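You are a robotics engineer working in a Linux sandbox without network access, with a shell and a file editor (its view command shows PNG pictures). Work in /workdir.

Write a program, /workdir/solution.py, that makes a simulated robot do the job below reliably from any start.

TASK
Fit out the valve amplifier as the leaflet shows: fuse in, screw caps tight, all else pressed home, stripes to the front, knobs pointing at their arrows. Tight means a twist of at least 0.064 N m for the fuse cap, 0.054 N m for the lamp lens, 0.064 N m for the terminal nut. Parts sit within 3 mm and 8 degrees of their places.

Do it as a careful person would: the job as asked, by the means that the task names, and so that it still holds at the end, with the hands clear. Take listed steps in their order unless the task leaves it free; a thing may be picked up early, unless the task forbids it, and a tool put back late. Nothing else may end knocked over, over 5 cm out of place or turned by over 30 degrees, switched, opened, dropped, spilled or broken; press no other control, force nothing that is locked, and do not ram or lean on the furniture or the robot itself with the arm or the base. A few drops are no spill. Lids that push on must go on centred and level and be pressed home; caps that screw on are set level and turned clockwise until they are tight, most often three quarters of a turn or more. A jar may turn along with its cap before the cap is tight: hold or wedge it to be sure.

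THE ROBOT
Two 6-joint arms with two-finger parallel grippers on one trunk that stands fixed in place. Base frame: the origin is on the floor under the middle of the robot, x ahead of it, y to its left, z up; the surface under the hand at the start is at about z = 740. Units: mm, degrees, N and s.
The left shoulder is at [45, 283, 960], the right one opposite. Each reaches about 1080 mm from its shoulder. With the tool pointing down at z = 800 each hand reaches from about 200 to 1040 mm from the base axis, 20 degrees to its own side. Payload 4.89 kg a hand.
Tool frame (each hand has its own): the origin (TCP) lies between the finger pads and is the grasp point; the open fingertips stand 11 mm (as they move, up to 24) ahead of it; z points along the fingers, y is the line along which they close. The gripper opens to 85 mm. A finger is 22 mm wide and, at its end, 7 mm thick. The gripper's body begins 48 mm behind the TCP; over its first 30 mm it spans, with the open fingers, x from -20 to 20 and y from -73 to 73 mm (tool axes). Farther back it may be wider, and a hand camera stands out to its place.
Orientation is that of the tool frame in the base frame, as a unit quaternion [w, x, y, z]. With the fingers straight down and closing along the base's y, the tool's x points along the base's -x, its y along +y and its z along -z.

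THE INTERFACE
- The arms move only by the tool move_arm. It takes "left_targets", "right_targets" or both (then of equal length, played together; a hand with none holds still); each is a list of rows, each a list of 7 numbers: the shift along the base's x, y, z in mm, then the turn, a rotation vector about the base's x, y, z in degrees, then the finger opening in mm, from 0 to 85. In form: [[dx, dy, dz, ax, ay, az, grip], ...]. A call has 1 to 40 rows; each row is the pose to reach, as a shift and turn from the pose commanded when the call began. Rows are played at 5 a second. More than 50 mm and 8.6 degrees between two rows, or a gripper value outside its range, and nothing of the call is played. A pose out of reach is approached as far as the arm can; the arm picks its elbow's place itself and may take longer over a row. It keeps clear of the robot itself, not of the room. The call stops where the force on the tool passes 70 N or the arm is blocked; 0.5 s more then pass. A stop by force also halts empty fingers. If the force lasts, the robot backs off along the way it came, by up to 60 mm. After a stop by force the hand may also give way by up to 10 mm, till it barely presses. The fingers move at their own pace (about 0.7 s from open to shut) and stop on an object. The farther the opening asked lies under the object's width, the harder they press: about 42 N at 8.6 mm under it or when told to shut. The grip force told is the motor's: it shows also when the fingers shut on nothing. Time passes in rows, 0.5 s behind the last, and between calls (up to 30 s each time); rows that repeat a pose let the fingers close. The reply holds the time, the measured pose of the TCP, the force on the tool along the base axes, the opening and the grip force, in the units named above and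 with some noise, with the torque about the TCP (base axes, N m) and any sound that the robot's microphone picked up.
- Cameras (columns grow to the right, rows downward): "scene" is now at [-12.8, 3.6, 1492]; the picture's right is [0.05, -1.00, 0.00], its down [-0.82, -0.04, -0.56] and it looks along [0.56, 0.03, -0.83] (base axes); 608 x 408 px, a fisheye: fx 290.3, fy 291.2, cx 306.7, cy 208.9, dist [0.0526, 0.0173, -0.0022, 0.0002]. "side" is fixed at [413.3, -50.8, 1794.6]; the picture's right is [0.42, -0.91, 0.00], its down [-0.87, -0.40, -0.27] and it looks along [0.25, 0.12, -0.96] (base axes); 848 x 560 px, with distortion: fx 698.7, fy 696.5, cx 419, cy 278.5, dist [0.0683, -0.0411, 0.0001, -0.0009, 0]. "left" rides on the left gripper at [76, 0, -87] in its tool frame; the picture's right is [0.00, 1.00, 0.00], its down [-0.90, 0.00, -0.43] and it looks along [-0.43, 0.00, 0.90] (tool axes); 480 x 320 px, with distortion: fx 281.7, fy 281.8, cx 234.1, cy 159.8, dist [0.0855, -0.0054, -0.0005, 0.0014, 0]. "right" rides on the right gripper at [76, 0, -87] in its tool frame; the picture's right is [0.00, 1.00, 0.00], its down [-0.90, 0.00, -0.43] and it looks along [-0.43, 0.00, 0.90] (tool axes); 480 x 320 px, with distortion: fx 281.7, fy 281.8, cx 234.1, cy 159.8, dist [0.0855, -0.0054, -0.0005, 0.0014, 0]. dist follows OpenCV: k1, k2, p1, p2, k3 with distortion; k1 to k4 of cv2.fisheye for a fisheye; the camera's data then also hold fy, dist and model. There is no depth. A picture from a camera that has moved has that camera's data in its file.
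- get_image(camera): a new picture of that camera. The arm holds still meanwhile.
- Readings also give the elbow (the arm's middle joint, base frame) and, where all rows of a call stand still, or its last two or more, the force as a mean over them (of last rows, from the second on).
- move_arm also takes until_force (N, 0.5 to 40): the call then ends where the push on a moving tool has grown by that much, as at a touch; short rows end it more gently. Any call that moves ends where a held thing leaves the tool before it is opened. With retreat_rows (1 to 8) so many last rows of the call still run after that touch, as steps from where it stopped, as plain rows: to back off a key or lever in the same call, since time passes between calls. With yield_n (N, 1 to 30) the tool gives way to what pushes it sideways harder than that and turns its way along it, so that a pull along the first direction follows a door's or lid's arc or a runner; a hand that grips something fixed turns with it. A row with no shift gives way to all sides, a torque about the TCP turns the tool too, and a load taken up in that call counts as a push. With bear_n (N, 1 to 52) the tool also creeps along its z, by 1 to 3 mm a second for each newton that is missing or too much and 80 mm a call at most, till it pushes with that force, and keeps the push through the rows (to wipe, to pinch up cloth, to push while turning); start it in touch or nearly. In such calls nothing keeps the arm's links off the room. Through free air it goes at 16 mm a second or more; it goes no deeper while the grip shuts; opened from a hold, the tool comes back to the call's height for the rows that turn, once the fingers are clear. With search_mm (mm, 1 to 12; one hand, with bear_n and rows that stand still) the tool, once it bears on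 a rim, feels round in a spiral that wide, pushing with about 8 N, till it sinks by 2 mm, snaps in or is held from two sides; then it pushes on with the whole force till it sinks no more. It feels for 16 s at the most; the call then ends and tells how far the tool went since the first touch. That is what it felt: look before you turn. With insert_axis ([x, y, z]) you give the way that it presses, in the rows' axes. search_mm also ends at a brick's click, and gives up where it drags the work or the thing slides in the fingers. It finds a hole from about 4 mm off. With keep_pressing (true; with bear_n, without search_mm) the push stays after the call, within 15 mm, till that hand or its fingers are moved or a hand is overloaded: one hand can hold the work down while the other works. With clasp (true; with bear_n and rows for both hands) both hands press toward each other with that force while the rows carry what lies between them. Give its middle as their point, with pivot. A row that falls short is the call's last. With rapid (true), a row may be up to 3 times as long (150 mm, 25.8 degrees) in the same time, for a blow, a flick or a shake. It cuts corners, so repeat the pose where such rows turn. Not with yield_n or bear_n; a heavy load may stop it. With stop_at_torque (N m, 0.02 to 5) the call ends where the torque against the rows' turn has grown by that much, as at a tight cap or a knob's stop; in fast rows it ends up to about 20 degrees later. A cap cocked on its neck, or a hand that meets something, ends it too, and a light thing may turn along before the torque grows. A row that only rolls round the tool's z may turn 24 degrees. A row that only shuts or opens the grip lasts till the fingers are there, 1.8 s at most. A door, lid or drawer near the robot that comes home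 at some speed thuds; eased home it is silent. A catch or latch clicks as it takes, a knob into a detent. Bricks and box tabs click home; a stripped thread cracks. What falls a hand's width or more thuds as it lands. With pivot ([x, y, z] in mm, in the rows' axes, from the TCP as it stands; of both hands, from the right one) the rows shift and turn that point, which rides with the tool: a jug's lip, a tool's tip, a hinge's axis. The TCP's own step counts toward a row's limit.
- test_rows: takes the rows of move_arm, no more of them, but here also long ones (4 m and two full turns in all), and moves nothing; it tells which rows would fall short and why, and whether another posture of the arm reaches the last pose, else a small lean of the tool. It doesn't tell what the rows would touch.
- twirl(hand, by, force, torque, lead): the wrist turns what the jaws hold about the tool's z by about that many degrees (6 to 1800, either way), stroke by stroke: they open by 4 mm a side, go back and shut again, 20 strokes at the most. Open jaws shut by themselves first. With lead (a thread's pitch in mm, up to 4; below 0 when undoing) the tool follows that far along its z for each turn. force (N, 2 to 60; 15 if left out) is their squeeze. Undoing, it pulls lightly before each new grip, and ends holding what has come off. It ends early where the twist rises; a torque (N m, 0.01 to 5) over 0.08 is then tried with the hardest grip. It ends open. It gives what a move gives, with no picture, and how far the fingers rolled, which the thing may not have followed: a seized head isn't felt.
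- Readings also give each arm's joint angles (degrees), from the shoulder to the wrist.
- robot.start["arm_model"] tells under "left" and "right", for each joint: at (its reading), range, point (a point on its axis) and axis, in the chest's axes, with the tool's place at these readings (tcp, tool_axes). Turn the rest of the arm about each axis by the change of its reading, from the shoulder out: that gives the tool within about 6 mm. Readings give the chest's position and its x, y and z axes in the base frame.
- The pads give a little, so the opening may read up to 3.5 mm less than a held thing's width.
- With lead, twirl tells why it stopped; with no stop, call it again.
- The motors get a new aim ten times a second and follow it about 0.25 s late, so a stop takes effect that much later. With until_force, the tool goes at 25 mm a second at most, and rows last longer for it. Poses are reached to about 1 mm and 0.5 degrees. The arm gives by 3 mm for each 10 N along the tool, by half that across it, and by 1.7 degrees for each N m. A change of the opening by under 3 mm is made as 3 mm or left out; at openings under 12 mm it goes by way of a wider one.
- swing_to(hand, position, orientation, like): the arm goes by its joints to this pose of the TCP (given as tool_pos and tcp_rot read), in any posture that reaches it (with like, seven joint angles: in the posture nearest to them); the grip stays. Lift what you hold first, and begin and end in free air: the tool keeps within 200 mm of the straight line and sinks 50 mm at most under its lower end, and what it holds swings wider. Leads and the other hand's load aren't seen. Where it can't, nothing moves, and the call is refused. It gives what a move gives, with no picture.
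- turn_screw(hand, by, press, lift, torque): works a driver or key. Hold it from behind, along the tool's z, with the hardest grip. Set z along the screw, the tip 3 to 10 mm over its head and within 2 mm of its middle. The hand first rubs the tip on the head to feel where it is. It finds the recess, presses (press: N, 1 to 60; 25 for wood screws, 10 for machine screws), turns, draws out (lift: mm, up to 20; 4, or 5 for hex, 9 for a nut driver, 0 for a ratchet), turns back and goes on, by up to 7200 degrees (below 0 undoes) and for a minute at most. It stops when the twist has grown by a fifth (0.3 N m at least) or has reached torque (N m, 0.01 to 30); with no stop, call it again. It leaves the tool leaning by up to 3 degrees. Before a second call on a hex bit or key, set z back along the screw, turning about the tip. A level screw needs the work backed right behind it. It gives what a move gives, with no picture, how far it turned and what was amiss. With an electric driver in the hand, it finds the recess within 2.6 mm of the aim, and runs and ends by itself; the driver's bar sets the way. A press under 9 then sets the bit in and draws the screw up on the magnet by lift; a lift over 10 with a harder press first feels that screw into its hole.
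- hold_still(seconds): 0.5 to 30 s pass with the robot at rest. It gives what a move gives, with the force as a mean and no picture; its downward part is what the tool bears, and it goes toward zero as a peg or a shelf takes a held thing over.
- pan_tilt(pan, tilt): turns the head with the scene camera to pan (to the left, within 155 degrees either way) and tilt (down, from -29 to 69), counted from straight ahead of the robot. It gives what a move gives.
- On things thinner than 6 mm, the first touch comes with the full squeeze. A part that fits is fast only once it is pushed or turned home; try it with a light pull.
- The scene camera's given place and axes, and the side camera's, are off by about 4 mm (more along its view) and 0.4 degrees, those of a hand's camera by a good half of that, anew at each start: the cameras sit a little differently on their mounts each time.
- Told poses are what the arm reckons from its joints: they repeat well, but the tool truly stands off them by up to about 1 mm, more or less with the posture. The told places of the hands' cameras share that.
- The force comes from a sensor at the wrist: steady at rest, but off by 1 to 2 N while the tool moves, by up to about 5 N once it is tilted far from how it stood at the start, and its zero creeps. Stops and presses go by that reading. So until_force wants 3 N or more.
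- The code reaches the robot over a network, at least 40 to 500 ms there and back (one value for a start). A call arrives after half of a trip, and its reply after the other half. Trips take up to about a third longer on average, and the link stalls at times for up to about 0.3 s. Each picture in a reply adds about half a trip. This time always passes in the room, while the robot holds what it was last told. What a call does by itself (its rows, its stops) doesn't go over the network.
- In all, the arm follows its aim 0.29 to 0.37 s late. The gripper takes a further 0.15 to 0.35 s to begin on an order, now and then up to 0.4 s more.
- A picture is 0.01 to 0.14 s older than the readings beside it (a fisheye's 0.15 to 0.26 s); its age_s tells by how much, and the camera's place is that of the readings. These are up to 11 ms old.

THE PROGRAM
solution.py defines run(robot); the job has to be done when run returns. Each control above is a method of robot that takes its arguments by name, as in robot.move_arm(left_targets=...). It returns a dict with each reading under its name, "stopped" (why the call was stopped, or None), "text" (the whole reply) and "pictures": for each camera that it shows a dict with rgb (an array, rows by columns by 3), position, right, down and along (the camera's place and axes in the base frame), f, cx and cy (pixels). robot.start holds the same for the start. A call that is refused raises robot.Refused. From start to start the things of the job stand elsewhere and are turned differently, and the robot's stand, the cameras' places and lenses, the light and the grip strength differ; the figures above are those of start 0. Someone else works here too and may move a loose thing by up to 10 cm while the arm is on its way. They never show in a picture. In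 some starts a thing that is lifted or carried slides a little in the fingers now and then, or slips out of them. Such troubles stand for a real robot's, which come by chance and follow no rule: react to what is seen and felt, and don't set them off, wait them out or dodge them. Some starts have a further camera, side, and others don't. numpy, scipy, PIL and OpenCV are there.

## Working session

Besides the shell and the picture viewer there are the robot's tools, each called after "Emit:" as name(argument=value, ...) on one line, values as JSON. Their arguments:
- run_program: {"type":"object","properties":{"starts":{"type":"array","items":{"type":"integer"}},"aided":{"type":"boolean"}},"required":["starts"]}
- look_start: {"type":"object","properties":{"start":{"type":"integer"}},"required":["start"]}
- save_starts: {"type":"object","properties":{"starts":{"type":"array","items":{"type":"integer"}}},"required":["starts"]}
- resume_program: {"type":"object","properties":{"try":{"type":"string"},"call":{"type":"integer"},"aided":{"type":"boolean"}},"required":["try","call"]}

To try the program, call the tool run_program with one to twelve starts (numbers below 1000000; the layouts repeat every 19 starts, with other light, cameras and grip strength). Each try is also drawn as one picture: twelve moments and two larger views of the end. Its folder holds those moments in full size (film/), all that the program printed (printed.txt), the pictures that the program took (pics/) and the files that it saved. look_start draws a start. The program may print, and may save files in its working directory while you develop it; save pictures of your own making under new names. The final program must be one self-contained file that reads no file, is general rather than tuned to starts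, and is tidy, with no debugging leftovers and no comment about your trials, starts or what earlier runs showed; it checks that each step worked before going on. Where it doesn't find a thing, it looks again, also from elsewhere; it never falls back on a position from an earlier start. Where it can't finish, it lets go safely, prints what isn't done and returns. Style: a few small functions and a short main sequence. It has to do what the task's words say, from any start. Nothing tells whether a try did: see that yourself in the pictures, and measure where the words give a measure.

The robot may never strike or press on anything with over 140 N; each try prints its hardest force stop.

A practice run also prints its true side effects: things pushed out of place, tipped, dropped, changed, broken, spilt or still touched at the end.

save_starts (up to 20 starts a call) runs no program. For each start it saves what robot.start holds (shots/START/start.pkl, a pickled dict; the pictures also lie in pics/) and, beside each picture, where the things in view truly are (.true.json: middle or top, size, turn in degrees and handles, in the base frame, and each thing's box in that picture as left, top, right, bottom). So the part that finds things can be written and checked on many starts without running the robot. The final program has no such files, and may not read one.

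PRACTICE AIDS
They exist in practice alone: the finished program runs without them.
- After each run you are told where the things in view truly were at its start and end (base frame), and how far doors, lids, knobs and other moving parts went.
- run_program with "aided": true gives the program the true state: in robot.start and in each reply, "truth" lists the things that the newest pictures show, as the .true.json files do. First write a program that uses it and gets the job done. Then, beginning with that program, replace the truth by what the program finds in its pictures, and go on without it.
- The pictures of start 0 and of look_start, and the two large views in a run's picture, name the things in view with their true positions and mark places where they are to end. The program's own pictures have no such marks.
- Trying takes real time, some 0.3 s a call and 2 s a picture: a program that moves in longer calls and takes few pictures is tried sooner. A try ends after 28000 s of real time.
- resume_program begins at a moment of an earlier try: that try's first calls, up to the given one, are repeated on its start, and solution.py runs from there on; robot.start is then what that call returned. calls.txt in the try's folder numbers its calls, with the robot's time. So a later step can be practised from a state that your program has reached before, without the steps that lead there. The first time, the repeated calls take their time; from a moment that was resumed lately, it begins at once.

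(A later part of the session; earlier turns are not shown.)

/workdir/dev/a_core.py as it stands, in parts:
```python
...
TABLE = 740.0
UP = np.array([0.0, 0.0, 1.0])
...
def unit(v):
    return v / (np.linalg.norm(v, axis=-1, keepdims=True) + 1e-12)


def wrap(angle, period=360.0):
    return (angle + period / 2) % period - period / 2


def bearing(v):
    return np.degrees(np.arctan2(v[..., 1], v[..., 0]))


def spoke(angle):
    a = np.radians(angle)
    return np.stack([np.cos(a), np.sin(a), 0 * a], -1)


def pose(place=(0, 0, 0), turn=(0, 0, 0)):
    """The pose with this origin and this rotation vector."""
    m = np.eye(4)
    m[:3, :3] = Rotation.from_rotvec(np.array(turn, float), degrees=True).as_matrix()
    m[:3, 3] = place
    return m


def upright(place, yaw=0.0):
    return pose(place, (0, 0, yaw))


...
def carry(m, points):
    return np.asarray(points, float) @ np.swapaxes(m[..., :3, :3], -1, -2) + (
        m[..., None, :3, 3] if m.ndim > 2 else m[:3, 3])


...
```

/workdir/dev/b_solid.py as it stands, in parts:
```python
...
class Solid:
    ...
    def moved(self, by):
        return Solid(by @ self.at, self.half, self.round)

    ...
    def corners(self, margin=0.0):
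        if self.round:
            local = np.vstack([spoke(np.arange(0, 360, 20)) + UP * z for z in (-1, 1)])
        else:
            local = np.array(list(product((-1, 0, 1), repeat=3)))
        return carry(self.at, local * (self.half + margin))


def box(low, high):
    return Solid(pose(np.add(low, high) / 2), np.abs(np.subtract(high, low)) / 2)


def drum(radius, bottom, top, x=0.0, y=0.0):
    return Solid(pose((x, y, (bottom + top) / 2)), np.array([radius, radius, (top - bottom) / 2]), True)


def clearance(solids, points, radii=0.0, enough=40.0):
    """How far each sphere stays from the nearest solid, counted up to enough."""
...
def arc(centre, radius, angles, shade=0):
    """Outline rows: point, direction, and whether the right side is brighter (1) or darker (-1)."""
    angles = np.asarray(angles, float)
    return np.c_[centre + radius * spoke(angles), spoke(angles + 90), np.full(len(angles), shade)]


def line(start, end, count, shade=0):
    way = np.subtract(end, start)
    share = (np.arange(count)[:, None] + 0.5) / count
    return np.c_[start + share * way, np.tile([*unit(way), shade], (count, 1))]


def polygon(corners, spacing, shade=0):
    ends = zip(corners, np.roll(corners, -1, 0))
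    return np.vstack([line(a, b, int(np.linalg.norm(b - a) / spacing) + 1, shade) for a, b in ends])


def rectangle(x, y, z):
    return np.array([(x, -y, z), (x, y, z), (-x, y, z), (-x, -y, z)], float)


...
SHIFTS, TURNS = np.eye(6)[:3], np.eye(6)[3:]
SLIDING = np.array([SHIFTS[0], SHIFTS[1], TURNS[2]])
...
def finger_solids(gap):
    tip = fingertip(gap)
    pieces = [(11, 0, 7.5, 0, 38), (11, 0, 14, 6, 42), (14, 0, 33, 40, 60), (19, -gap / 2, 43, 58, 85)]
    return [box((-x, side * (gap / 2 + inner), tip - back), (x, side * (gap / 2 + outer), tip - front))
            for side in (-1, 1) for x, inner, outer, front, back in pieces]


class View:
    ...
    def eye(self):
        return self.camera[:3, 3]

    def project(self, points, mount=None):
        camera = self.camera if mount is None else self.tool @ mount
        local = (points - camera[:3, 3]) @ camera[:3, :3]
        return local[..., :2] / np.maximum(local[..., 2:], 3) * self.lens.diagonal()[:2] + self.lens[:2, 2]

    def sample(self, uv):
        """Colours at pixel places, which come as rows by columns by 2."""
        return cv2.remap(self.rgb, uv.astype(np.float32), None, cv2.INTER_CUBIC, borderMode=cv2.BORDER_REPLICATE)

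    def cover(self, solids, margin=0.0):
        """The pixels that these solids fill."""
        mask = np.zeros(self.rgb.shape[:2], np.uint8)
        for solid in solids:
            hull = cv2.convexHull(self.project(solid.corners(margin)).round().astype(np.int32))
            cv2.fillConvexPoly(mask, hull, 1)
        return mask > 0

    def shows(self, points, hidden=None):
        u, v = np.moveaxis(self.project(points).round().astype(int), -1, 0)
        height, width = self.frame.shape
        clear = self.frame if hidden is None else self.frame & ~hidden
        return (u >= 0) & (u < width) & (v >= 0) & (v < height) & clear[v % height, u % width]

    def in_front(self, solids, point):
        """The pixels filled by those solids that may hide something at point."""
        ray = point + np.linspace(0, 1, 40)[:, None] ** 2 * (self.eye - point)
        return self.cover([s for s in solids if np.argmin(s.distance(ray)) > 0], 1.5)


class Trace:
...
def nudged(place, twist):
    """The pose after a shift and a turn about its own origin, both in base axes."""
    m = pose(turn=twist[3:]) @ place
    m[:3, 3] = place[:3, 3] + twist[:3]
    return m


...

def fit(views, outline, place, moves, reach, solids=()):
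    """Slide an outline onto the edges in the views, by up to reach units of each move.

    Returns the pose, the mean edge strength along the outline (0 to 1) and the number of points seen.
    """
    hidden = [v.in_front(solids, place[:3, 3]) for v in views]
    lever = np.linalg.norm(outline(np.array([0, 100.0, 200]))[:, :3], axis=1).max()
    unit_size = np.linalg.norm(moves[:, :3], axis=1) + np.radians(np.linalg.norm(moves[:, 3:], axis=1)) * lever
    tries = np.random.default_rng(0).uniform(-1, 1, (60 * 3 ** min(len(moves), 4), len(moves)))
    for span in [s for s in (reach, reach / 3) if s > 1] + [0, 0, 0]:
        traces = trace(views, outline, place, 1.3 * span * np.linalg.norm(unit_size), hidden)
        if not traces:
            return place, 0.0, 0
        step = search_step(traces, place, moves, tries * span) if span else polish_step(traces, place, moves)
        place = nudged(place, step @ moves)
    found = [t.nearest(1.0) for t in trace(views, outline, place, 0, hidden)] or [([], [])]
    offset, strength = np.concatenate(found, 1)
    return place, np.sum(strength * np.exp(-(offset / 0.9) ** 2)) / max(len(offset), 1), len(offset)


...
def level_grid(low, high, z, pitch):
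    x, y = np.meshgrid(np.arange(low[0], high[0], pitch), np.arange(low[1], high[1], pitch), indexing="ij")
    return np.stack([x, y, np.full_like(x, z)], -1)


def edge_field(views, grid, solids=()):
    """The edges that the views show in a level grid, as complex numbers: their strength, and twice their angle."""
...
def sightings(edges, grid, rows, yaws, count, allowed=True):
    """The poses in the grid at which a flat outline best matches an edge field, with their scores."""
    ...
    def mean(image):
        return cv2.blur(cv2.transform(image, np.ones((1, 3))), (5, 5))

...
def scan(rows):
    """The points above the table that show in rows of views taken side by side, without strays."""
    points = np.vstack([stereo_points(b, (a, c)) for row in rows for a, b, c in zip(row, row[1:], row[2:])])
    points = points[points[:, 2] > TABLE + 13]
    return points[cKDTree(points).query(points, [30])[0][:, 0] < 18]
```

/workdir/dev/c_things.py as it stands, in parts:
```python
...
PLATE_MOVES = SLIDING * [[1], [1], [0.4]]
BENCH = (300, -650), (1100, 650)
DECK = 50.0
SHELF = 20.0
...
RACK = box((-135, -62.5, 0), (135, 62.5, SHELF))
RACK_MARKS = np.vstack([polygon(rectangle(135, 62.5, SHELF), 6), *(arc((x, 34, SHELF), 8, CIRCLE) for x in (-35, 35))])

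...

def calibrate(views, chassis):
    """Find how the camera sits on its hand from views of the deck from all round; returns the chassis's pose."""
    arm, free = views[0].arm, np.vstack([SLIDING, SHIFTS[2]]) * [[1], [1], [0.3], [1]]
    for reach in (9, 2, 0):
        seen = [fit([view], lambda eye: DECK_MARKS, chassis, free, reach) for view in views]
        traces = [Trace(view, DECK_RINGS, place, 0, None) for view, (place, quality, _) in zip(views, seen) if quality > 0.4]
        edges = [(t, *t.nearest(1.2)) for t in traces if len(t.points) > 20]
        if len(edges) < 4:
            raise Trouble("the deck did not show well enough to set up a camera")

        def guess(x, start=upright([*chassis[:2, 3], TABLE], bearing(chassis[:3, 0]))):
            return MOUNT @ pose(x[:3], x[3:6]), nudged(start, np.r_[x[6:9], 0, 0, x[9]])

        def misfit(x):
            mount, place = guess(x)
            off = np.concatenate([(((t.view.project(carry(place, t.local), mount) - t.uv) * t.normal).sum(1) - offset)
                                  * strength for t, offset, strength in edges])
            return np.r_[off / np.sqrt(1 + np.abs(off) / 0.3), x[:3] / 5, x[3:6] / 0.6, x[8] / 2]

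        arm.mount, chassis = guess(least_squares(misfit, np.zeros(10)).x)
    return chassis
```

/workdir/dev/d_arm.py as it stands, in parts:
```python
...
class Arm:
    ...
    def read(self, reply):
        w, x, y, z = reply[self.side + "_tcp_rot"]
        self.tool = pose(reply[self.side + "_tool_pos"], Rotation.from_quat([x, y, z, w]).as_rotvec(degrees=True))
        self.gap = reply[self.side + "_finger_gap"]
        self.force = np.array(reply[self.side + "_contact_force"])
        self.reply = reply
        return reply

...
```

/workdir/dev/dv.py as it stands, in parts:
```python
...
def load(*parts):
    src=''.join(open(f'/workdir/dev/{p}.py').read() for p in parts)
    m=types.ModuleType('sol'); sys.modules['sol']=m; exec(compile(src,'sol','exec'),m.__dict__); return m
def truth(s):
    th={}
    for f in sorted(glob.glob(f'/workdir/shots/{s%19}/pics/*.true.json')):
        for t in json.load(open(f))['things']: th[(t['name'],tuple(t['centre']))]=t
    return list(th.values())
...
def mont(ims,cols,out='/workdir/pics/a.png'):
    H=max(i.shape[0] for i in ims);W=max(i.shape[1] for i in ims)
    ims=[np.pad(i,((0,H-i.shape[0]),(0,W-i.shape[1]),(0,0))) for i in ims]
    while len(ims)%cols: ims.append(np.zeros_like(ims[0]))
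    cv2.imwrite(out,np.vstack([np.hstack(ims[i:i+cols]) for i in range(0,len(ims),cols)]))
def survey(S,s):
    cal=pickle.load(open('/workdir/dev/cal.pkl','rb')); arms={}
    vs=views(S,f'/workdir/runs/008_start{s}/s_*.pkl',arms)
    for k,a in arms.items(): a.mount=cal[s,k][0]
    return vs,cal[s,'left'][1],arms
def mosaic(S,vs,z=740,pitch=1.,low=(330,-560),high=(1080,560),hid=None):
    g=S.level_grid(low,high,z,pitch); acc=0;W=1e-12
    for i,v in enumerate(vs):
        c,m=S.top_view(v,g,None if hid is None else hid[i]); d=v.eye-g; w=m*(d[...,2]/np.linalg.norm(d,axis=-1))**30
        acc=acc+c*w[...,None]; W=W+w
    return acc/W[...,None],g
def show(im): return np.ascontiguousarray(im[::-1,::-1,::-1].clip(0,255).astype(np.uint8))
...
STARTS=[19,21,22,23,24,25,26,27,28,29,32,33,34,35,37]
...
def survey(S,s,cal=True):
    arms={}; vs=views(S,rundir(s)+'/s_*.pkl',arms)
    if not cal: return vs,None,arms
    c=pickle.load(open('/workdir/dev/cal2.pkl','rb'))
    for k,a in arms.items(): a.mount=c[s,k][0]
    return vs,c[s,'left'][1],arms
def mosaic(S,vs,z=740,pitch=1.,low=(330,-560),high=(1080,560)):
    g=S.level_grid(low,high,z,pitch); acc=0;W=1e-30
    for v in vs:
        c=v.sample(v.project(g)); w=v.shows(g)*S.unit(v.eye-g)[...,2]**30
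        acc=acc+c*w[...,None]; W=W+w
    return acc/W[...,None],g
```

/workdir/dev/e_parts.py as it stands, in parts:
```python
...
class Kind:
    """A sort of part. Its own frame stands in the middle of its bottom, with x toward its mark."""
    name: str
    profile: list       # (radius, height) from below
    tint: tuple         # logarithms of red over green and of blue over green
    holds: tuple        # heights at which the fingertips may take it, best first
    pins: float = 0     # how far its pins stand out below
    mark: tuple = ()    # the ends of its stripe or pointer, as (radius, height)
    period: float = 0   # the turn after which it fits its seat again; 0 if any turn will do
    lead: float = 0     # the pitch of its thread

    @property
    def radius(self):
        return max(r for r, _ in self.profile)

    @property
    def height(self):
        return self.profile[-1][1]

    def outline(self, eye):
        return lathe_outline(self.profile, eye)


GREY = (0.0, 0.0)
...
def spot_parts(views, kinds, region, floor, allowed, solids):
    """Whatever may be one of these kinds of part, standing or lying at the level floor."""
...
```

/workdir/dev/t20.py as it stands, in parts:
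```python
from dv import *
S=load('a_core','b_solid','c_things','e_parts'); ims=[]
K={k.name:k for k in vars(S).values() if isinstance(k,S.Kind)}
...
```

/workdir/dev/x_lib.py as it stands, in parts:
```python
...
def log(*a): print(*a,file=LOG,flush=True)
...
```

View /workdir/pics/a.png

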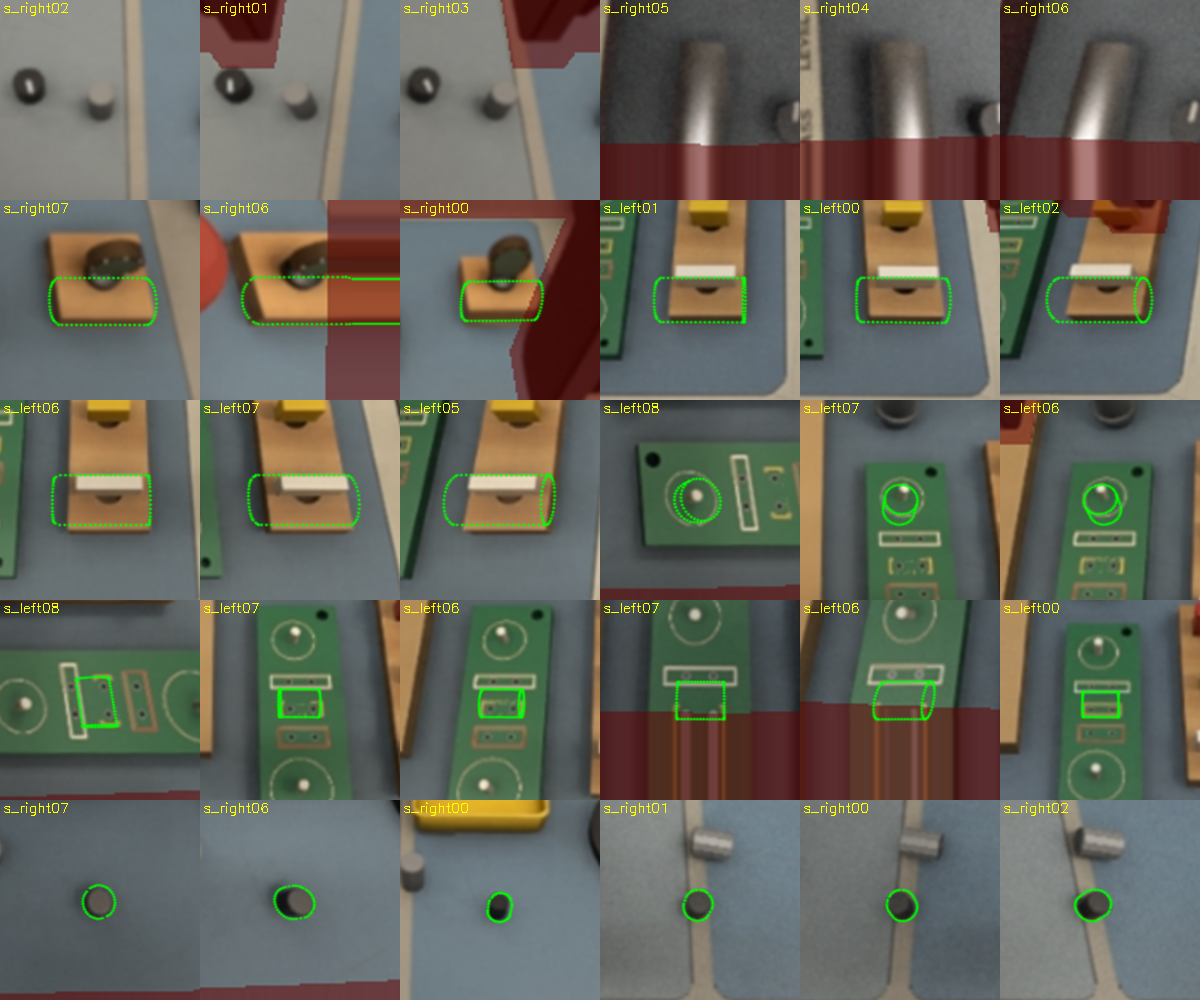

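```bash
cd /workdir/dev && cat > t21.py <<'E'
from dv import *
S=load('a_core','b_solid','c_things','e_parts'); ims=[]
for s,c in [(27,(580,150)),(21,(810,-188)),(25,(930,200)),(35,(900,-230)),(35,(900,320)),(34,(687,100))]:
    vs,ch,arms=survey(S,s)
    m,g=mosaic(S,vs,z=754,pitch=.6,low=(c[0]-120,c[1]-130),high=(c[0]+120,c[1]+130)); im=show(255*(m.clip(0)/255)**.7); cv2.putText(im,str(s),(3,12),0,.45,(0,255,255)); ims.append(im)
mont(ims,3)
E
python t21.py
```

```text
(no output)
```

View /workdir/pics/a.png

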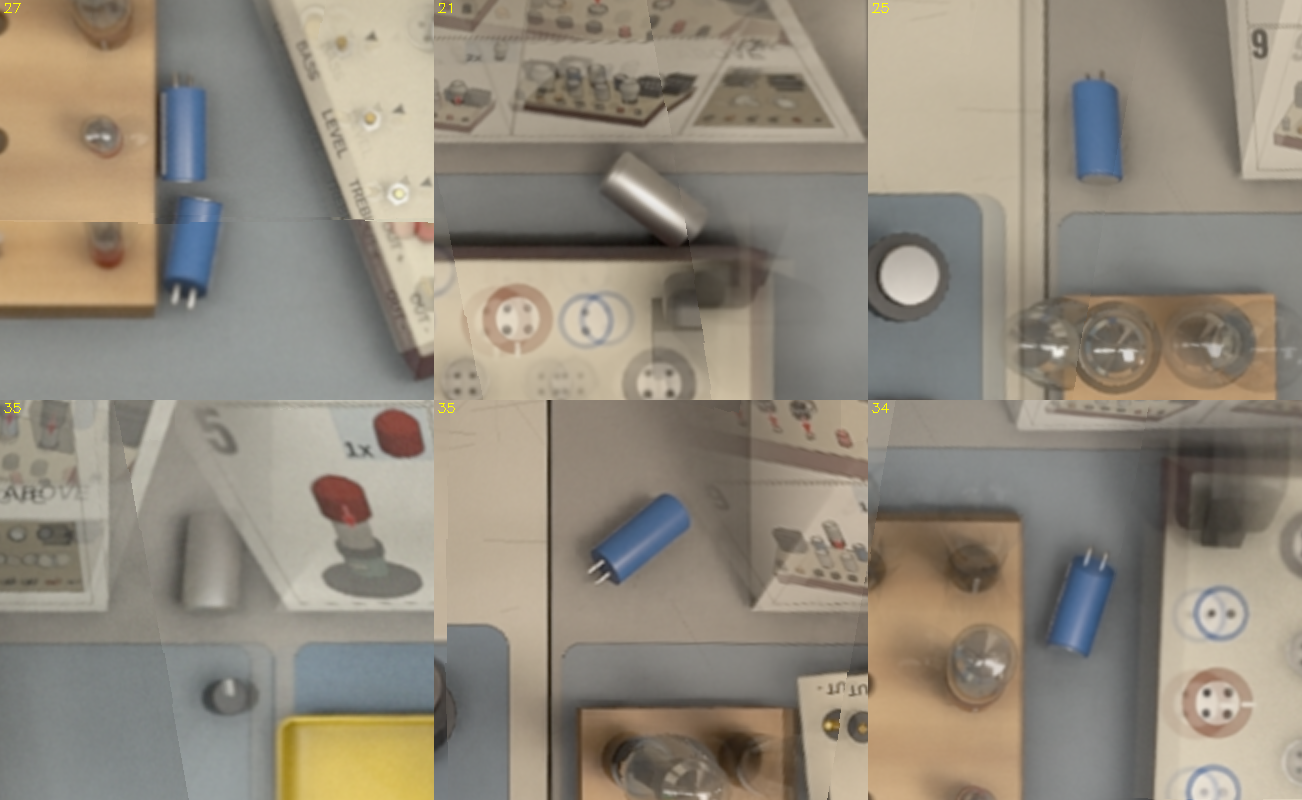

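```bash
cd /workdir
ls runs/016_start19/pics | head -4; cat runs/016_start19/pics/$(ls runs/016_start19/pics | grep -v true | grep json | sed -n 6p) | tr -d ' \n' | cut -c1-600; echo; grep -h "twirl\|stop [a-z]" runs/01[0-5]_start0/log.txt | cut -c1-330 | sed -n '1,12p'; sed -n 1,32p dev/x_g.py | cut -c1-220
```

```text
000_left.json
000_left.png
000_right.json
000_right.png
{"position":[355.0,312.9,1096.9],"right":[0.0031,1.0,-0.0024],"down":[0.9022,-0.0018,0.4313],"along":[0.4313,-0.0034,-0.9022],"f":281.7,"cx":234.1,"cy":159.8,"fy":281.8,"dist":[0.0855,-0.0054,-0.0005,0.0014,0],"model":"radial","age_s":0.101}

touch fuse t 141.8 [620.  191.5 848.1  -0.   -0. ] F [0.  0.9 0.5] M [-0.09, 0.03, 0.01] gap 0.0 31.9 stop stopped in row 7 (left hand): the force on the tool changed by as much as was asked; the commanded pose now lies on the row's line, as far along as the tool got | left joints allow a turn about the tool's z of: [180.0, -160
twirl {'by': 720, 'force': 15, 'torque': 0.08, 'lead': 1.5} t 265.3 [620.3  190.9  833.9    9.76   0.8 ] F [-0.1  0.2  0.1] M [-0.02, -0.01, 0.01] gap 28.0 0.1 stop the twist at the wrist rose to the torque asked for | fingers rolled: 670.0 strokes: 7 stopped: the twist at the wrist rose to the torque asked for
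twirl {'by': 1800, 'force': 15, 'torque': 0.1, 'lead': 1} t 363.5 [608.6  151.2  821.1   43.54  -0.04] F [-0.4 -0.5 -0.1] M [0.07, -0.07, 0.0] gap 26.2 0.1 stop the twist at the wrist rose to the torque asked for | {'fingers rolled': 710.0, 'strokes': 7}
twirl {'by': 90, 'force': 15, 'torque': 0.1, 'lead': 1} t 376.0 [608.5  151.2  821.1   35.02  -0.01] F [ 0.   0.1 -0.7] M [-0.01, -0.01, 0.04] gap 26.9 0.0 stop the twist at the wrist rose to the torque asked for | {'fingers rolled': 1.0, 'strokes': 2}
twirl {'by': 1800, 'force': 15, 'torque': 0.1, 'lead': 1} t 483.0 [ 559.6   -15.8   826.4  -119.33    0.69] F [ 0.2  0.1 -0.1] M [-0.02, 0.06, 0.01] gap 24.8 0.1 stop  | {'fingers rolled': 1020.0, 'strokes': 7}
twirl {'by': 90, 'force': 15, 'torque': 0.1, 'lead': 1} t 504.4 [559.9  -15.6  826.3  -89.52   0.57] F [-0.2 -0.5  0.3] M [0.05, -0.01, 0.03] gap 24.5 0.0 stop  | {'fingers rolled': 90.0, 'strokes': 2}
twirl {'by': 1800, 'force': 15, 'torque': 0.12, 'lead': 1} t 612.5 [ 548.5   -54.3   826.4  -129.95    0.1 ] F [-0.1  0.  -0.6] M [-0.03, 0.01, 0.02] gap 24.5 0.1 stop  | {'fingers rolled': 1030.0, 'strokes': 7}
twirl {'by': 90, 'force': 15, 'torque': 0.12, 'lead': 1} t 633.4 [548.2  -54.7  826.   -99.98   0.24] F [-0.1 -0.3 -0.6] M [0.03, -0.02, 0.04] gap 24.1 0.1 stop  | {'fingers rolled': 90.0, 'strokes': 2}
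twirl {'by': 1800, 'force': 15, 'torque': 0.1, 'lead': 1} t 996.4 [ 560.1   -15.2   824.9  -120.1     0.23] F [ 0.3  0.  -0.1] M [-0.04, 0.05, 0.03] gap 24.5 0.1 stop  | {'fingers rolled': 1020.0, 'strokes': 7}
twirl {'by': 1800, 'force': 15, 'torque': 0.1, 'lead': 1} t 1017.8 [560.2  -15.4  825.    28.02  -0.28] F [ 0.1 -0.1 -0.9] M [-0.01, 0.02, 0.03] gap 24.5 0.1 stop the twist at the wrist rose to the torque asked for | {'fingers rolled': 19.0, 'strokes': 2}
twirl {'by': 1800, 'force': 15, 'torque': 0.1, 'lead': 0.7} t 1117.9 [548.2  -55.1  823.2  -69.22   0.6 ] F [ 0.3  0.  -1.1] M [-0.03, 0.07, 0.0] gap 23.4 0.1 stop the twist at the wrist rose to the torque asked for | {'fingers rolled': 975.0, 'strokes': 8}
def standup(A,name,c,up,Lg,lean,dest,h2,w,d):
    p=lying(c,up,Lg); vs=[]
    for h in (up,up+(90 if wrap(up)<0 else -90)):
        over(A,np.array([*c[:2],900]),h,grip=85); vs.append(pic(A,f'{name}_{h}'))
    p,q,n=fit(vs,outl(name),p,SLIDING*[[1],[1],[1.5]],7); log(name,carry(p,(0,0,Lg/2)),bearing(p[:3,2]),q,n)
    up=bearing(p[:3,2]); T=tool_pose([0,0,0,up,lean]); tip=carry(p,(0,0,Lg-d)); tip[2]=740+2.5+11*abs(np.sin(np.radians(lean)))
    st=np.array([*(tip-T[:3,2]*fingertip(w)),up,lean])
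    go(A,st+[0,0,120,0,0],w+16); exact(A,st); still(A,0,6); brief(A,'grip'); G=inverse(A.tool)@p
    rel(A,(0,0,40),3); pic(A,name+'_held'); go(A,st+[0,0,200,0,0])
    T=tool_pose([0,0,0,h2,lean+90]); st=np.array([*(np.array(dest)-(T@G)[:3,3]),h2,lean+90])
    go(A,[*st[:2],960,h2,0]); go(A,st+[0,0,120,0,0]); pic(A,name+'_turned'); exact(A,st+[0,0,14,0,0]); log('home',st[2]); steps(A,-2,12,3)
    still(A,w+14,5); rel(A,(0,0,60),4); pic(A,name+'_stood'); go(A,[*st[:2],960,h2,0])
def insert(A,name,p,h,tip,w,seat,h2,top,lead,tag):
    z=p[2,3]
    exact(A,[*p[:2,3],z+tip+fingertip(w),h,0],w+14); still(A,0,6); brief(A,'grip'); dz=A.tool[2,3]-z
    rel(A,(0,0,40),3); pic(A,tag+'_held')
    s=carry(A.ch,(*seat,50)); over(A,s+[0,0,dz+lead+25],h2,z=1000); ch=refit(A,tag+'_ch'); s=carry(ch,(*seat,50))
    exact(A,[*s[:2],s[2]+dz+lead+3,h2,0]); log('home',790+dz); steps(A,-2,52,36); pic(A,tag+'_in')
    go(A,A.stance+[0,0,12,0,0]) if 0 else rel(A,(0,0,12),2); still(A,w+12,5); rel(A,(0,0,75),3); pic(A,tag+'_on')
    poke(A,s[:2],790+top+2,h2,40); go(A,[*A.stance[:2],1000,0,0])
def run(robot):
    L,R=start(robot,'/workdir/runs/009_start0/cal.pkl'); cy=bearing(L.ch[:3,0])
    A=R
    standup(A,'can',(606,-193,755),134,58,-35,(680,-200,740),40,30,22)
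    p=spot(A,'can',upright([680,-200,740]),(90,0),'can2',up=120)
    insert(A,'can',p,0,30,30,(29,-3),cy+90,58,52,'can')
    park(A)
    A=L
    p=spot(A,'capacitor',upright([665,334,760]),(-140,-50,130),'cap',up=110)
    insert(A,'capacitor',p,130,25,27,(48,58),cy+90+4,54,12,'cap')
    p=spot(A,'output',upright([805,334,760]),(0,-90),'out',up=170)
    insert(A,'output',p,-90,52,43,(88,-3),cy,108,15,'out')
```

```bash
cd /workdir/dev && python - <<'E'
s=open('c_things.py').read()
i=s.index('RACK_MARKS ='); j=s.index('def calibrate')
s=s[:i]+'''RACK_HOLES = [(-35, 34, SHELF), (35, 34, SHELF)]
RACK_MARKS = np.vstack([polygon(rectangle(135, 62.5, SHELF), 6), *(arc(hole, 8, np.arange(0, 360, 8)) for hole in RACK_HOLES)])


def find_plate(views, marks, solids=()):
    """The pose of a thing on the table whose level top carries these marks, or None."""
    grid = level_grid(*BENCH, TABLE + marks[0, 2], 2.5)
    for place, score in sightings(edge_field(views, grid, solids), grid, marks, np.arange(0, 360, 2), 1):
        if score > 0.4:
            return fit(views, lambda eye: marks, nudged(place, -marks[0, 2] * SHIFTS[2]), PLATE_MOVES, 6, solids)[0]


'''+s[j:]
open('c_things.py','w').write(s)

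s=open('b_solid.py').read()
s=s.replace('''        return carry(self.at, local * (self.half + margin))

''','''        return carry(self.at, local * (self.half + margin))

    def balls(self):
        """Spheres that about fill the solid, as rows of centre and radius."""
        radius = min(self.half.min(), 14)
        inner = np.array(list(product(*(np.linspace(radius - h, h - radius, int(np.ceil((h - radius) / (0.8 * radius))) + 1)
                                        for h in self.half))))
        if self.round:
            inner[:, :2] *= np.minimum(1, (self.half[0] - radius) / np.hypot(inner[:, :1] + 1e-9, inner[:, 1:2]))
        return np.c_[carry(self.at, inner), np.full(len(inner), radius)]

''',1)
s=s.replace('''    pieces = [(11, 0, 7.5, 0, 38), (11, 0, 14, 6, 42), (14, 0, 33, 40, 60), (19, -gap / 2, 43, 58, 85)]
''','''    pieces = [(11, 0, 7.5, 0, 15), (11, 0, 14, 6, 42), (14, 0, 33, 40, 60), (19, -gap / 2, 66 - 0.4 * gap, 58, 85)]
''')
s=s.replace('''def fit(views, outline, place, moves, reach, solids=()):''','''def fit(views, outline, place, moves, reach, solids=(), covers=()):''')
s=s.replace('''    Returns the pose, the mean edge strength along the outline (0 to 1) and the number of points seen.
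    """
    hidden = [v.in_front(solids, place[:3, 3]) for v in views]''','''    Solids may hide it and covers do. Returns the pose, the mean edge strength along the
    outline (0 to 1) and the number of points seen.
    """
    hidden = [v.in_front(solids, place[:3, 3]) | v.cover(covers, 1) for v in views]''')
open('b_solid.py','w').write(s)

s=open('e_parts.py').read()
i=s.index('GREY =')
s=s[:i]+'''GREY = (0.03, -0.06)
FUSE = Kind("fuse", [(3.1, 0), (3.1, 32)], None, (22,))
FUSE_CAP = Kind("fuse cap", [(9.1, 0), (9.1, 25.5)], GREY, (10,), lead=1.5)
LENS = Kind("lamp lens", [(8.8, 0), (8.8, 10), (7.3, 14.5), (4, 17.5)], (0.49, -1.35), (3,), lead=1.25)
BLACK_NUT = Kind("black nut", [(7.6, 0), (7.6, 16)], GREY, (4,), lead=1.0)
RED_NUT = Kind("red nut", [(7.6, 0), (7.6, 16)], (0.8, -0.07), (4,), lead=1.0)
KNOB = Kind("knob", [(11.1, 0), (11.1, 17)], GREY, (4,), mark=((4, 17), (10, 17)), period=360, flats=30)
CAPACITOR = Kind("capacitor", [(13.3, 0), (13.3, 54)], (-0.33, 0.38), (25, 36), 11, ((13.5, 4), (13.5, 40)), 360)
CAN = Kind("screening can", [(15, 0), (15, 56), (13.3, 58)], GREY, (30, 40))
DRIVER = Kind("driver valve", [(10.3, 0), (10.3, 10), (9.9, 10), (9.9, 40), (7, 47), (3, 50)], None, (22,), 10, period=90)
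RECTIFIER = Kind("rectifier", [(16.7, 0), (16.7, 21), (16, 21), (16, 72), (12, 81), (5, 86)], None, (45, 56), 14,
                 ((17, 3), (17, 17)), 360)
OUTPUT = Kind("output valve", [(16.7, 0), (16.7, 26), (15.5, 26), (21.3, 65), (20, 76), (13, 92), (11, 103), (4, 108)],
              None, (52,), 14, ((17, 3), (17, 21)), 360)
RACK_STOCK = [(FUSE, -105, 34, 4), (DRIVER, -105, -34, SHELF), (DRIVER, -35, -34, SHELF), (RECTIFIER, 35, -34, SHELF),
              (OUTPUT, 105, -34, SHELF), (OUTPUT, 105, 34, SHELF)]


@dataclass(eq=False)
class Seat:
    """Where a part belongs on the chassis, as the leaflet shows it."""
    kind: Kind
    at: tuple           # of the part's bottom, when it is home
    entry: float        # how far above home it first meets the seat
    catch: float        # how far above home the thread or the push fit begins
    facing: float = -90

    def place(self, chassis):
        return chassis @ upright(self.at, self.facing)


SEATS = [Seat(FUSE, (-128, -62, 52), 20, 0), Seat(FUSE_CAP, (-128, -62, 62), 22, 2.7), Seat(LENS, (-87, -62, 54), 7, 2.5),
         Seat(BLACK_NUT, (128, -62, 54), 14, 6), Seat(RED_NUT, (87, -62, 54), 14, 6),
         *(Seat(KNOB, (x, -62, 52), 12, 1, 90) for x in (-42, 0, 42)),
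         *(Seat(CAPACITOR, (x, 58, DECK), 11, 1.3) for x in (-48, 48)),
         *(Seat(DRIVER, (x, -3, DECK), 10, 1.3) for x in (-29, 29)),
         *(Seat(CAN, (x, -3, DECK), 50, 1.3) for x in (-29, 29)),
         Seat(RECTIFIER, (0, 58, DECK), 14, 1.3), *(Seat(OUTPUT, (x, -3, DECK), 14, 1.3) for x in (-88, 88))]


def lying_pose(kind, middle, toward):
    """The pose of a part that lies with its middle there and its top toward that bearing."""
    return upright(middle, toward) @ pose((-kind.height / 2, 0, 0), (0, 90, 0))


@dataclass(eq=False)
class Part:
    kind: Kind
    place: np.ndarray
    quality: float = 0.0    # how well its outline showed
    keyed: bool = False     # whether its turn about its own axis is known

    @property
    def lies(self):
        return abs(self.place[2, 2]) < 0.7

    @property
    def middle(self):
        return carry(self.place, UP * self.kind.height / 2)

    def solids(self):
        kind = self.kind
        drums = [drum(kind.radius, 0, kind.height)] + [drum(0.5 * kind.radius, -kind.pins, 0)] * (kind.pins > 0)
        return [d.moved(self.place) for d in drums]

    def flipped(self):
        return self.place @ pose(UP * self.kind.height, (180, 0, 0))

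    def refit(self, views, reach, solids=(), moves=None):
        """Correct the pose by the views; returns the number of outline points that were in sight."""
        if moves is None:
            moves = SLIDING * [[1], [1], [80 / self.kind.height]] if self.lies else SLIDING[:2]
        self.place, self.quality, seen = fit(views, self.kind.outline, self.place, moves, reach, solids)
        return seen

    def has_tint(self, views, solids=()):
        kind = self.kind
        if kind.tint is None:
            return True
        inside = carry(self.place, [0.3 * kind.radius * spoke(a) + UP * kind.height * z
                                    for a in (0, 120, 240) for z in np.linspace(0.2, 0.8, 5)])
        seen = np.vstack([v.sample(v.project(inside)[None])[0][v.shows(inside, v.in_front(solids, self.middle))] for v in views])
        if not len(seen):
            return False
        red, green, blue = np.log(np.median(seen, 0) + 8)
        return np.hypot(*np.subtract((red - green, blue - green), kind.tint)) < 0.16 + 0.25 * np.hypot(*kind.tint)

    def mark_in(self, view, solids=()):
        """How plainly the view shows the stripe or pointer, and by how much it stands off the part's x."""
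        radius, height = np.linspace(*self.kind.mark, 8).T[..., None, None]
        angles = np.arange(-180.0, 180)
        lanes = [carry(self.place, radius * spoke(angles) + side * spoke(angles + 90) + UP * height) for side in (-3, 0, 3)]
        left, mid, right = (np.log(view.sample(view.project(lane)).min(-1).clip(0) + 12) for lane in lanes)
        outward = UP if np.ptp(height) == 0 else spoke(angles)
        facing = (unit(view.eye - lanes[1]) * (outward @ self.place[:3, :3].T)).sum(-1)
        shown = view.shows(lanes[1], view.in_front(solids, lanes[1].mean((0, 1)))) & (facing > 0.2)
        score = ((mid - np.maximum(left, right)) * shown).sum(0) / np.maximum(shown.sum(0), 4)
        offsets = wrap(angles - angles[score.argmax()])
        weights = (score - 0.4 * score.max()).clip(1e-9) * (np.abs(offsets) < 30)
        return score.max(), angles[score.argmax()] + np.average(offsets, weights=weights)

    def end_shade(self, views, solids=()):
        """How bright the bottom's face looks against its surroundings, as a logarithm; None if unseen."""
        face = carry(self.place, [r * self.kind.radius * spoke(a) for r in (0.2, 0.45) for a in range(0, 360, 45)])
        around = self.middle + 1.2 * self.kind.height * spoke(np.arange(0, 360, 10))
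        shades = [np.log(np.median(v.sample(v.project(face)[None])) / np.median(v.sample(v.project(around)[None])) + 0.05)
                  for v in views if unit(v.eye - face[0]) @ self.place[:3, 2] < -0.3
                  and v.shows(face, v.in_front(solids, face[0])).mean() > 0.8]
        return np.mean(shades) if shades else None


def flat_outline(kind, lies):
    """The level above its floor at which a part shows best from above, and its outline there."""
    if not lies:
        radius, level = max(((r, z) for r, z in kind.profile if r > 0.85 * kind.radius), key=lambda corner: corner[1])
        return level, arc(0, radius, np.arange(0, 360, 7.5))
    half, radius = kind.height / 2, kind.radius
    flanks = [line((-half, y * radius, 0), (half, y * radius, 0), 16) for y in (-1, -1, -0.7, -0.35, 0, 0.35, 0.7, 1, 1)]
    ends = [line((x * half, -radius, 0), (x * half, radius, 0), 9) for x in (-1.3, -1.15, -1, -1, 1, 1, 1.15, 1.3)]
    return radius, np.vstack(flanks + ends)


def spot_parts(views, kinds, floor, spread, allowed, solids):
    """Whatever may be one of these kinds of part, standing or lying at the level floor where allowed."""
    grid, fields, parts = level_grid(*spread, floor, 1.3), {}, []
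    allowed = allowed(grid)
    for kind, lies in product(kinds, (False, True)):
        level, rows = flat_outline(kind, lies)
        step = round(level / 4) * 4
        if step not in fields:
            fields[step] = edge_field(views, grid + UP * step, solids)
        yaws = np.arange(0, 180, 300 / kind.height) if lies else [0]
        for place, score in sightings(fields[step], grid, rows, yaws, 16, allowed):
            part = Part(kind, lying_pose(kind, place[:3, 3] + UP * level, bearing(place[:3, 0])) if lies else place)
            near = sorted((v for v in views if v.shows(part.middle)), key=lambda v: np.linalg.norm(v.eye - part.middle))[:6]
            if score > 0.25 and len(near) > 1 and part.has_tint(near, solids) and part.refit(near, 4, solids) > 20:
                part.score = score
                parts.append(part)
    return parts
'''
s=s.replace('''    lead: float = 0     # the pitch of its thread
''','''    lead: float = 0     # the pitch of its thread
    flats: float = 0    # the angle between its flats, if it has any
''').replace("tint: tuple         # logarithms of red over green and of blue over green","tint: tuple         # logarithms of red over green and of blue over green; None for glass")
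open('e_parts.py','w').write(s)
E
cat > t16.py <<'E'
from dv import *
import time
S=load('a_core','b_solid','c_things','e_parts'); out={}
for s in map(int,sys.argv[1:]):
    vs,ch,arms=survey(S,s); t0=time.time()
    sol=[x.moved(ch) for x in S.CHASSIS]
    rk=S.find_plate(vs,S.RACK_MARKS,sol); sol.append(S.RACK.moved(rk))
    P=S.scan([sorted([v for v in vs if abs(v.tool[0,3]-x)<5],key=lambda v:v.eye[1]) for x in (430,660)]); P=P[(P[:,2]>800)&(S.clearance(sol,P*[1,1,0]+[0,0,750])>10)]
    tree=S.cKDTree(P[:,:2])
    allowed=lambda g:(S.clearance([sol[0],sol[-1]],g+[0,0,5])>5)&(tree.query(g[...,:2],distance_upper_bound=15)[0]>15)
    P=S.spot_parts(vs,[S.FUSE_CAP,S.LENS,S.BLACK_NUT,S.RED_NUT,S.KNOB,S.CAPACITOR,S.CAN],740,((330,-600),(1060,500)),allowed,sol)
    print(s,len(P),round(time.time()-t0,1))
    pickle.dump([(p.kind.name,p.place,p.quality,p.score,0,p.middle,p.lies) for p in P],open(f'/tmp/spots{s}.pkl','wb')); pickle.dump((ch,rk),open(f'/tmp/plates{s}.pkl','wb'))
E
(python t16.py 19 21 22 23 24 25 26 27 & python t16.py 28 29 32 33 34 35 37; wait) | tr '\n' ' '
cat > t19.py <<'E'
from dv import *
nm={'pointer knob':'knob','filter capacitor':'capacitor','screening can':'screening can','fuse cap':'fuse cap','lamp lens':'lamp lens'}
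need={'fuse cap':1,'lamp lens':1,'black nut':1,'red nut':1,'knob':3,'capacitor':2,'screening can':2}
for s in STARTS:
    P=pickle.load(open(f'/tmp/spots{s}.pkl','rb')); T=truth(s); P.sort(key=lambda p:-p[2]*p[3]); kept=[]; n=dict(need); o=[]
    for p in P:
        riv=[q for q in kept if np.linalg.norm(p[5][:2]-q[5][:2])<(33 if q[6] and q[0] in('capacitor','screening can') else 16)]
        if riv:
            if riv[0][0]!=p[0] and p[2]*p[3]>.8*riv[0][2]*riv[0][3] and riv[0][2]*riv[0][3]>.15: o.append(f'[{riv[0][0]}{riv[0][2]*riv[0][3]:.2f}~{p[0]}{"L"*int(p[6])}{p[2]*p[3]:.2f}]')
            continue
        kept.append(p); t=min(T,key=lambda t:np.linalg.norm(p[5][:2]-t['centre'][:2])); ok=np.linalg.norm(p[5][:2]-t['centre'][:2])<10 and nm.get(t['name'])==p[0] and p[6]==(t['tilt']>45)
        n[p[0]]-=1
        if (n[p[0]]>=0)!=ok or (n[p[0]]==-1 and p[2]*p[3]>.15): o.append(f"{'OK-' if ok else ''}{p[0]}{'L'*int(p[6])}#{n[p[0]]}({p[5][0]:.0f},{p[5][1]:.0f}){p[2]:.2f}*{p[3]:.2f}")
    print(s,*o)
E
echo; python t19.py
```

```text
28 54 11.4 29 48 10.4 32 57 11.2 33 54 10.9 34 40 10.4 35 53 10.5 37 60 9.9 19 65 11.5 21 50 10.7 22 47 10.6 23 54 11.4 24 52 11.4 25 58 11.3 26 47 10.0 27 46 10.8 
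19 red nut#0(633,-305)0.51*0.84 black nut#0(573,-273)0.48*0.53
21 red nut#0(741,-383)0.67*0.85 black nut#0(613,-485)0.63*0.66 black nutL#-1(510,495)0.40*0.39 fuse cap#-1(538,490)0.37*0.42 screening canL#-1(834,-571)0.40*0.38 [black nut0.16~fuse capL0.13]
22 red nut#0(496,77)0.65*0.84 black nut#0(516,-163)0.59*0.66 fuse cap#0(971,-510)0.49*0.51 OK-fuse capL#-1(608,-114)0.48*0.38
23 red nut#0(495,28)0.55*0.80 black nut#0(551,-216)0.56*0.62 fuse cap#-1(969,-528)0.42*0.49 knob#-1(675,-580)0.36*0.51
24 red nut#0(503,124)0.50*0.79 black nut#0(512,-212)0.49*0.60
25 red nut#0(621,-353)0.61*0.84 black nut#0(773,-255)0.63*0.61 screening can#1(909,395)0.43*0.63 black nut#-1(1049,-174)0.39*0.67 screening can#0(840,395)0.40*0.58 OK-screening canL#-1(589,-263)0.51*0.43 fuse cap#-1(1038,-189)0.43*0.51 [screening can0.23~knob0.20] OK-screening canL#-2(854,-327)0.45*0.42
26 red nut#0(812,53)0.64*0.82 black nut#0(493,-72)0.66*0.66 black nut#-1(722,-580)0.34*0.50 screening canL#-1(834,-576)0.42*0.38 fuse cap#-1(1046,205)0.33*0.48 [screening can0.16~fuse capL0.14]
27 red nut#0(450,-289)0.67*0.81 black nut#0(637,-206)0.63*0.68 [screening can0.15~fuse cap0.13] [screening can0.15~black nut0.13]
28 red nut#0(717,-135)0.54*0.79 black nut#0(463,-231)0.63*0.65
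29 red nut#0(761,-223)0.58*0.77 black nut#0(457,-362)0.66*0.61 [fuse cap0.20~black nutL0.17]
32 red nut#0(691,-171)0.65*0.83 black nut#0(667,-262)0.68*0.65 screening can#0(1006,-179)0.35*0.61 OK-screening canL#-1(569,43)0.49*0.43
33 red nut#0(606,-246)0.61*0.82 black nut#0(731,-206)0.59*0.60
34 red nut#0(407,-7)0.51*0.84 black nut#0(477,-194)0.54*0.62 screening can#1(692,445)0.36*0.43 fuse capL#0(539,371)0.37*0.38 [screening can0.16~knob0.13] OK-fuse capL#-1(509,-316)0.33*0.36 OK-screening canL#-3(588,-174)0.28*0.30
35 red nut#0(523,-309)0.70*0.84 black nut#0(648,-232)0.66*0.65 fuse cap#-1(1037,191)0.29*0.54 [fuse cap0.16~knob0.14] [screening can0.16~fuse cap0.14]
37 red nut#0(585,-214)0.58*0.84 black nut#0(970,-255)0.57*0.63 fuse capL#-1(929,-530)0.47*0.40 screening can#-1(934,499)0.40*0.47
```

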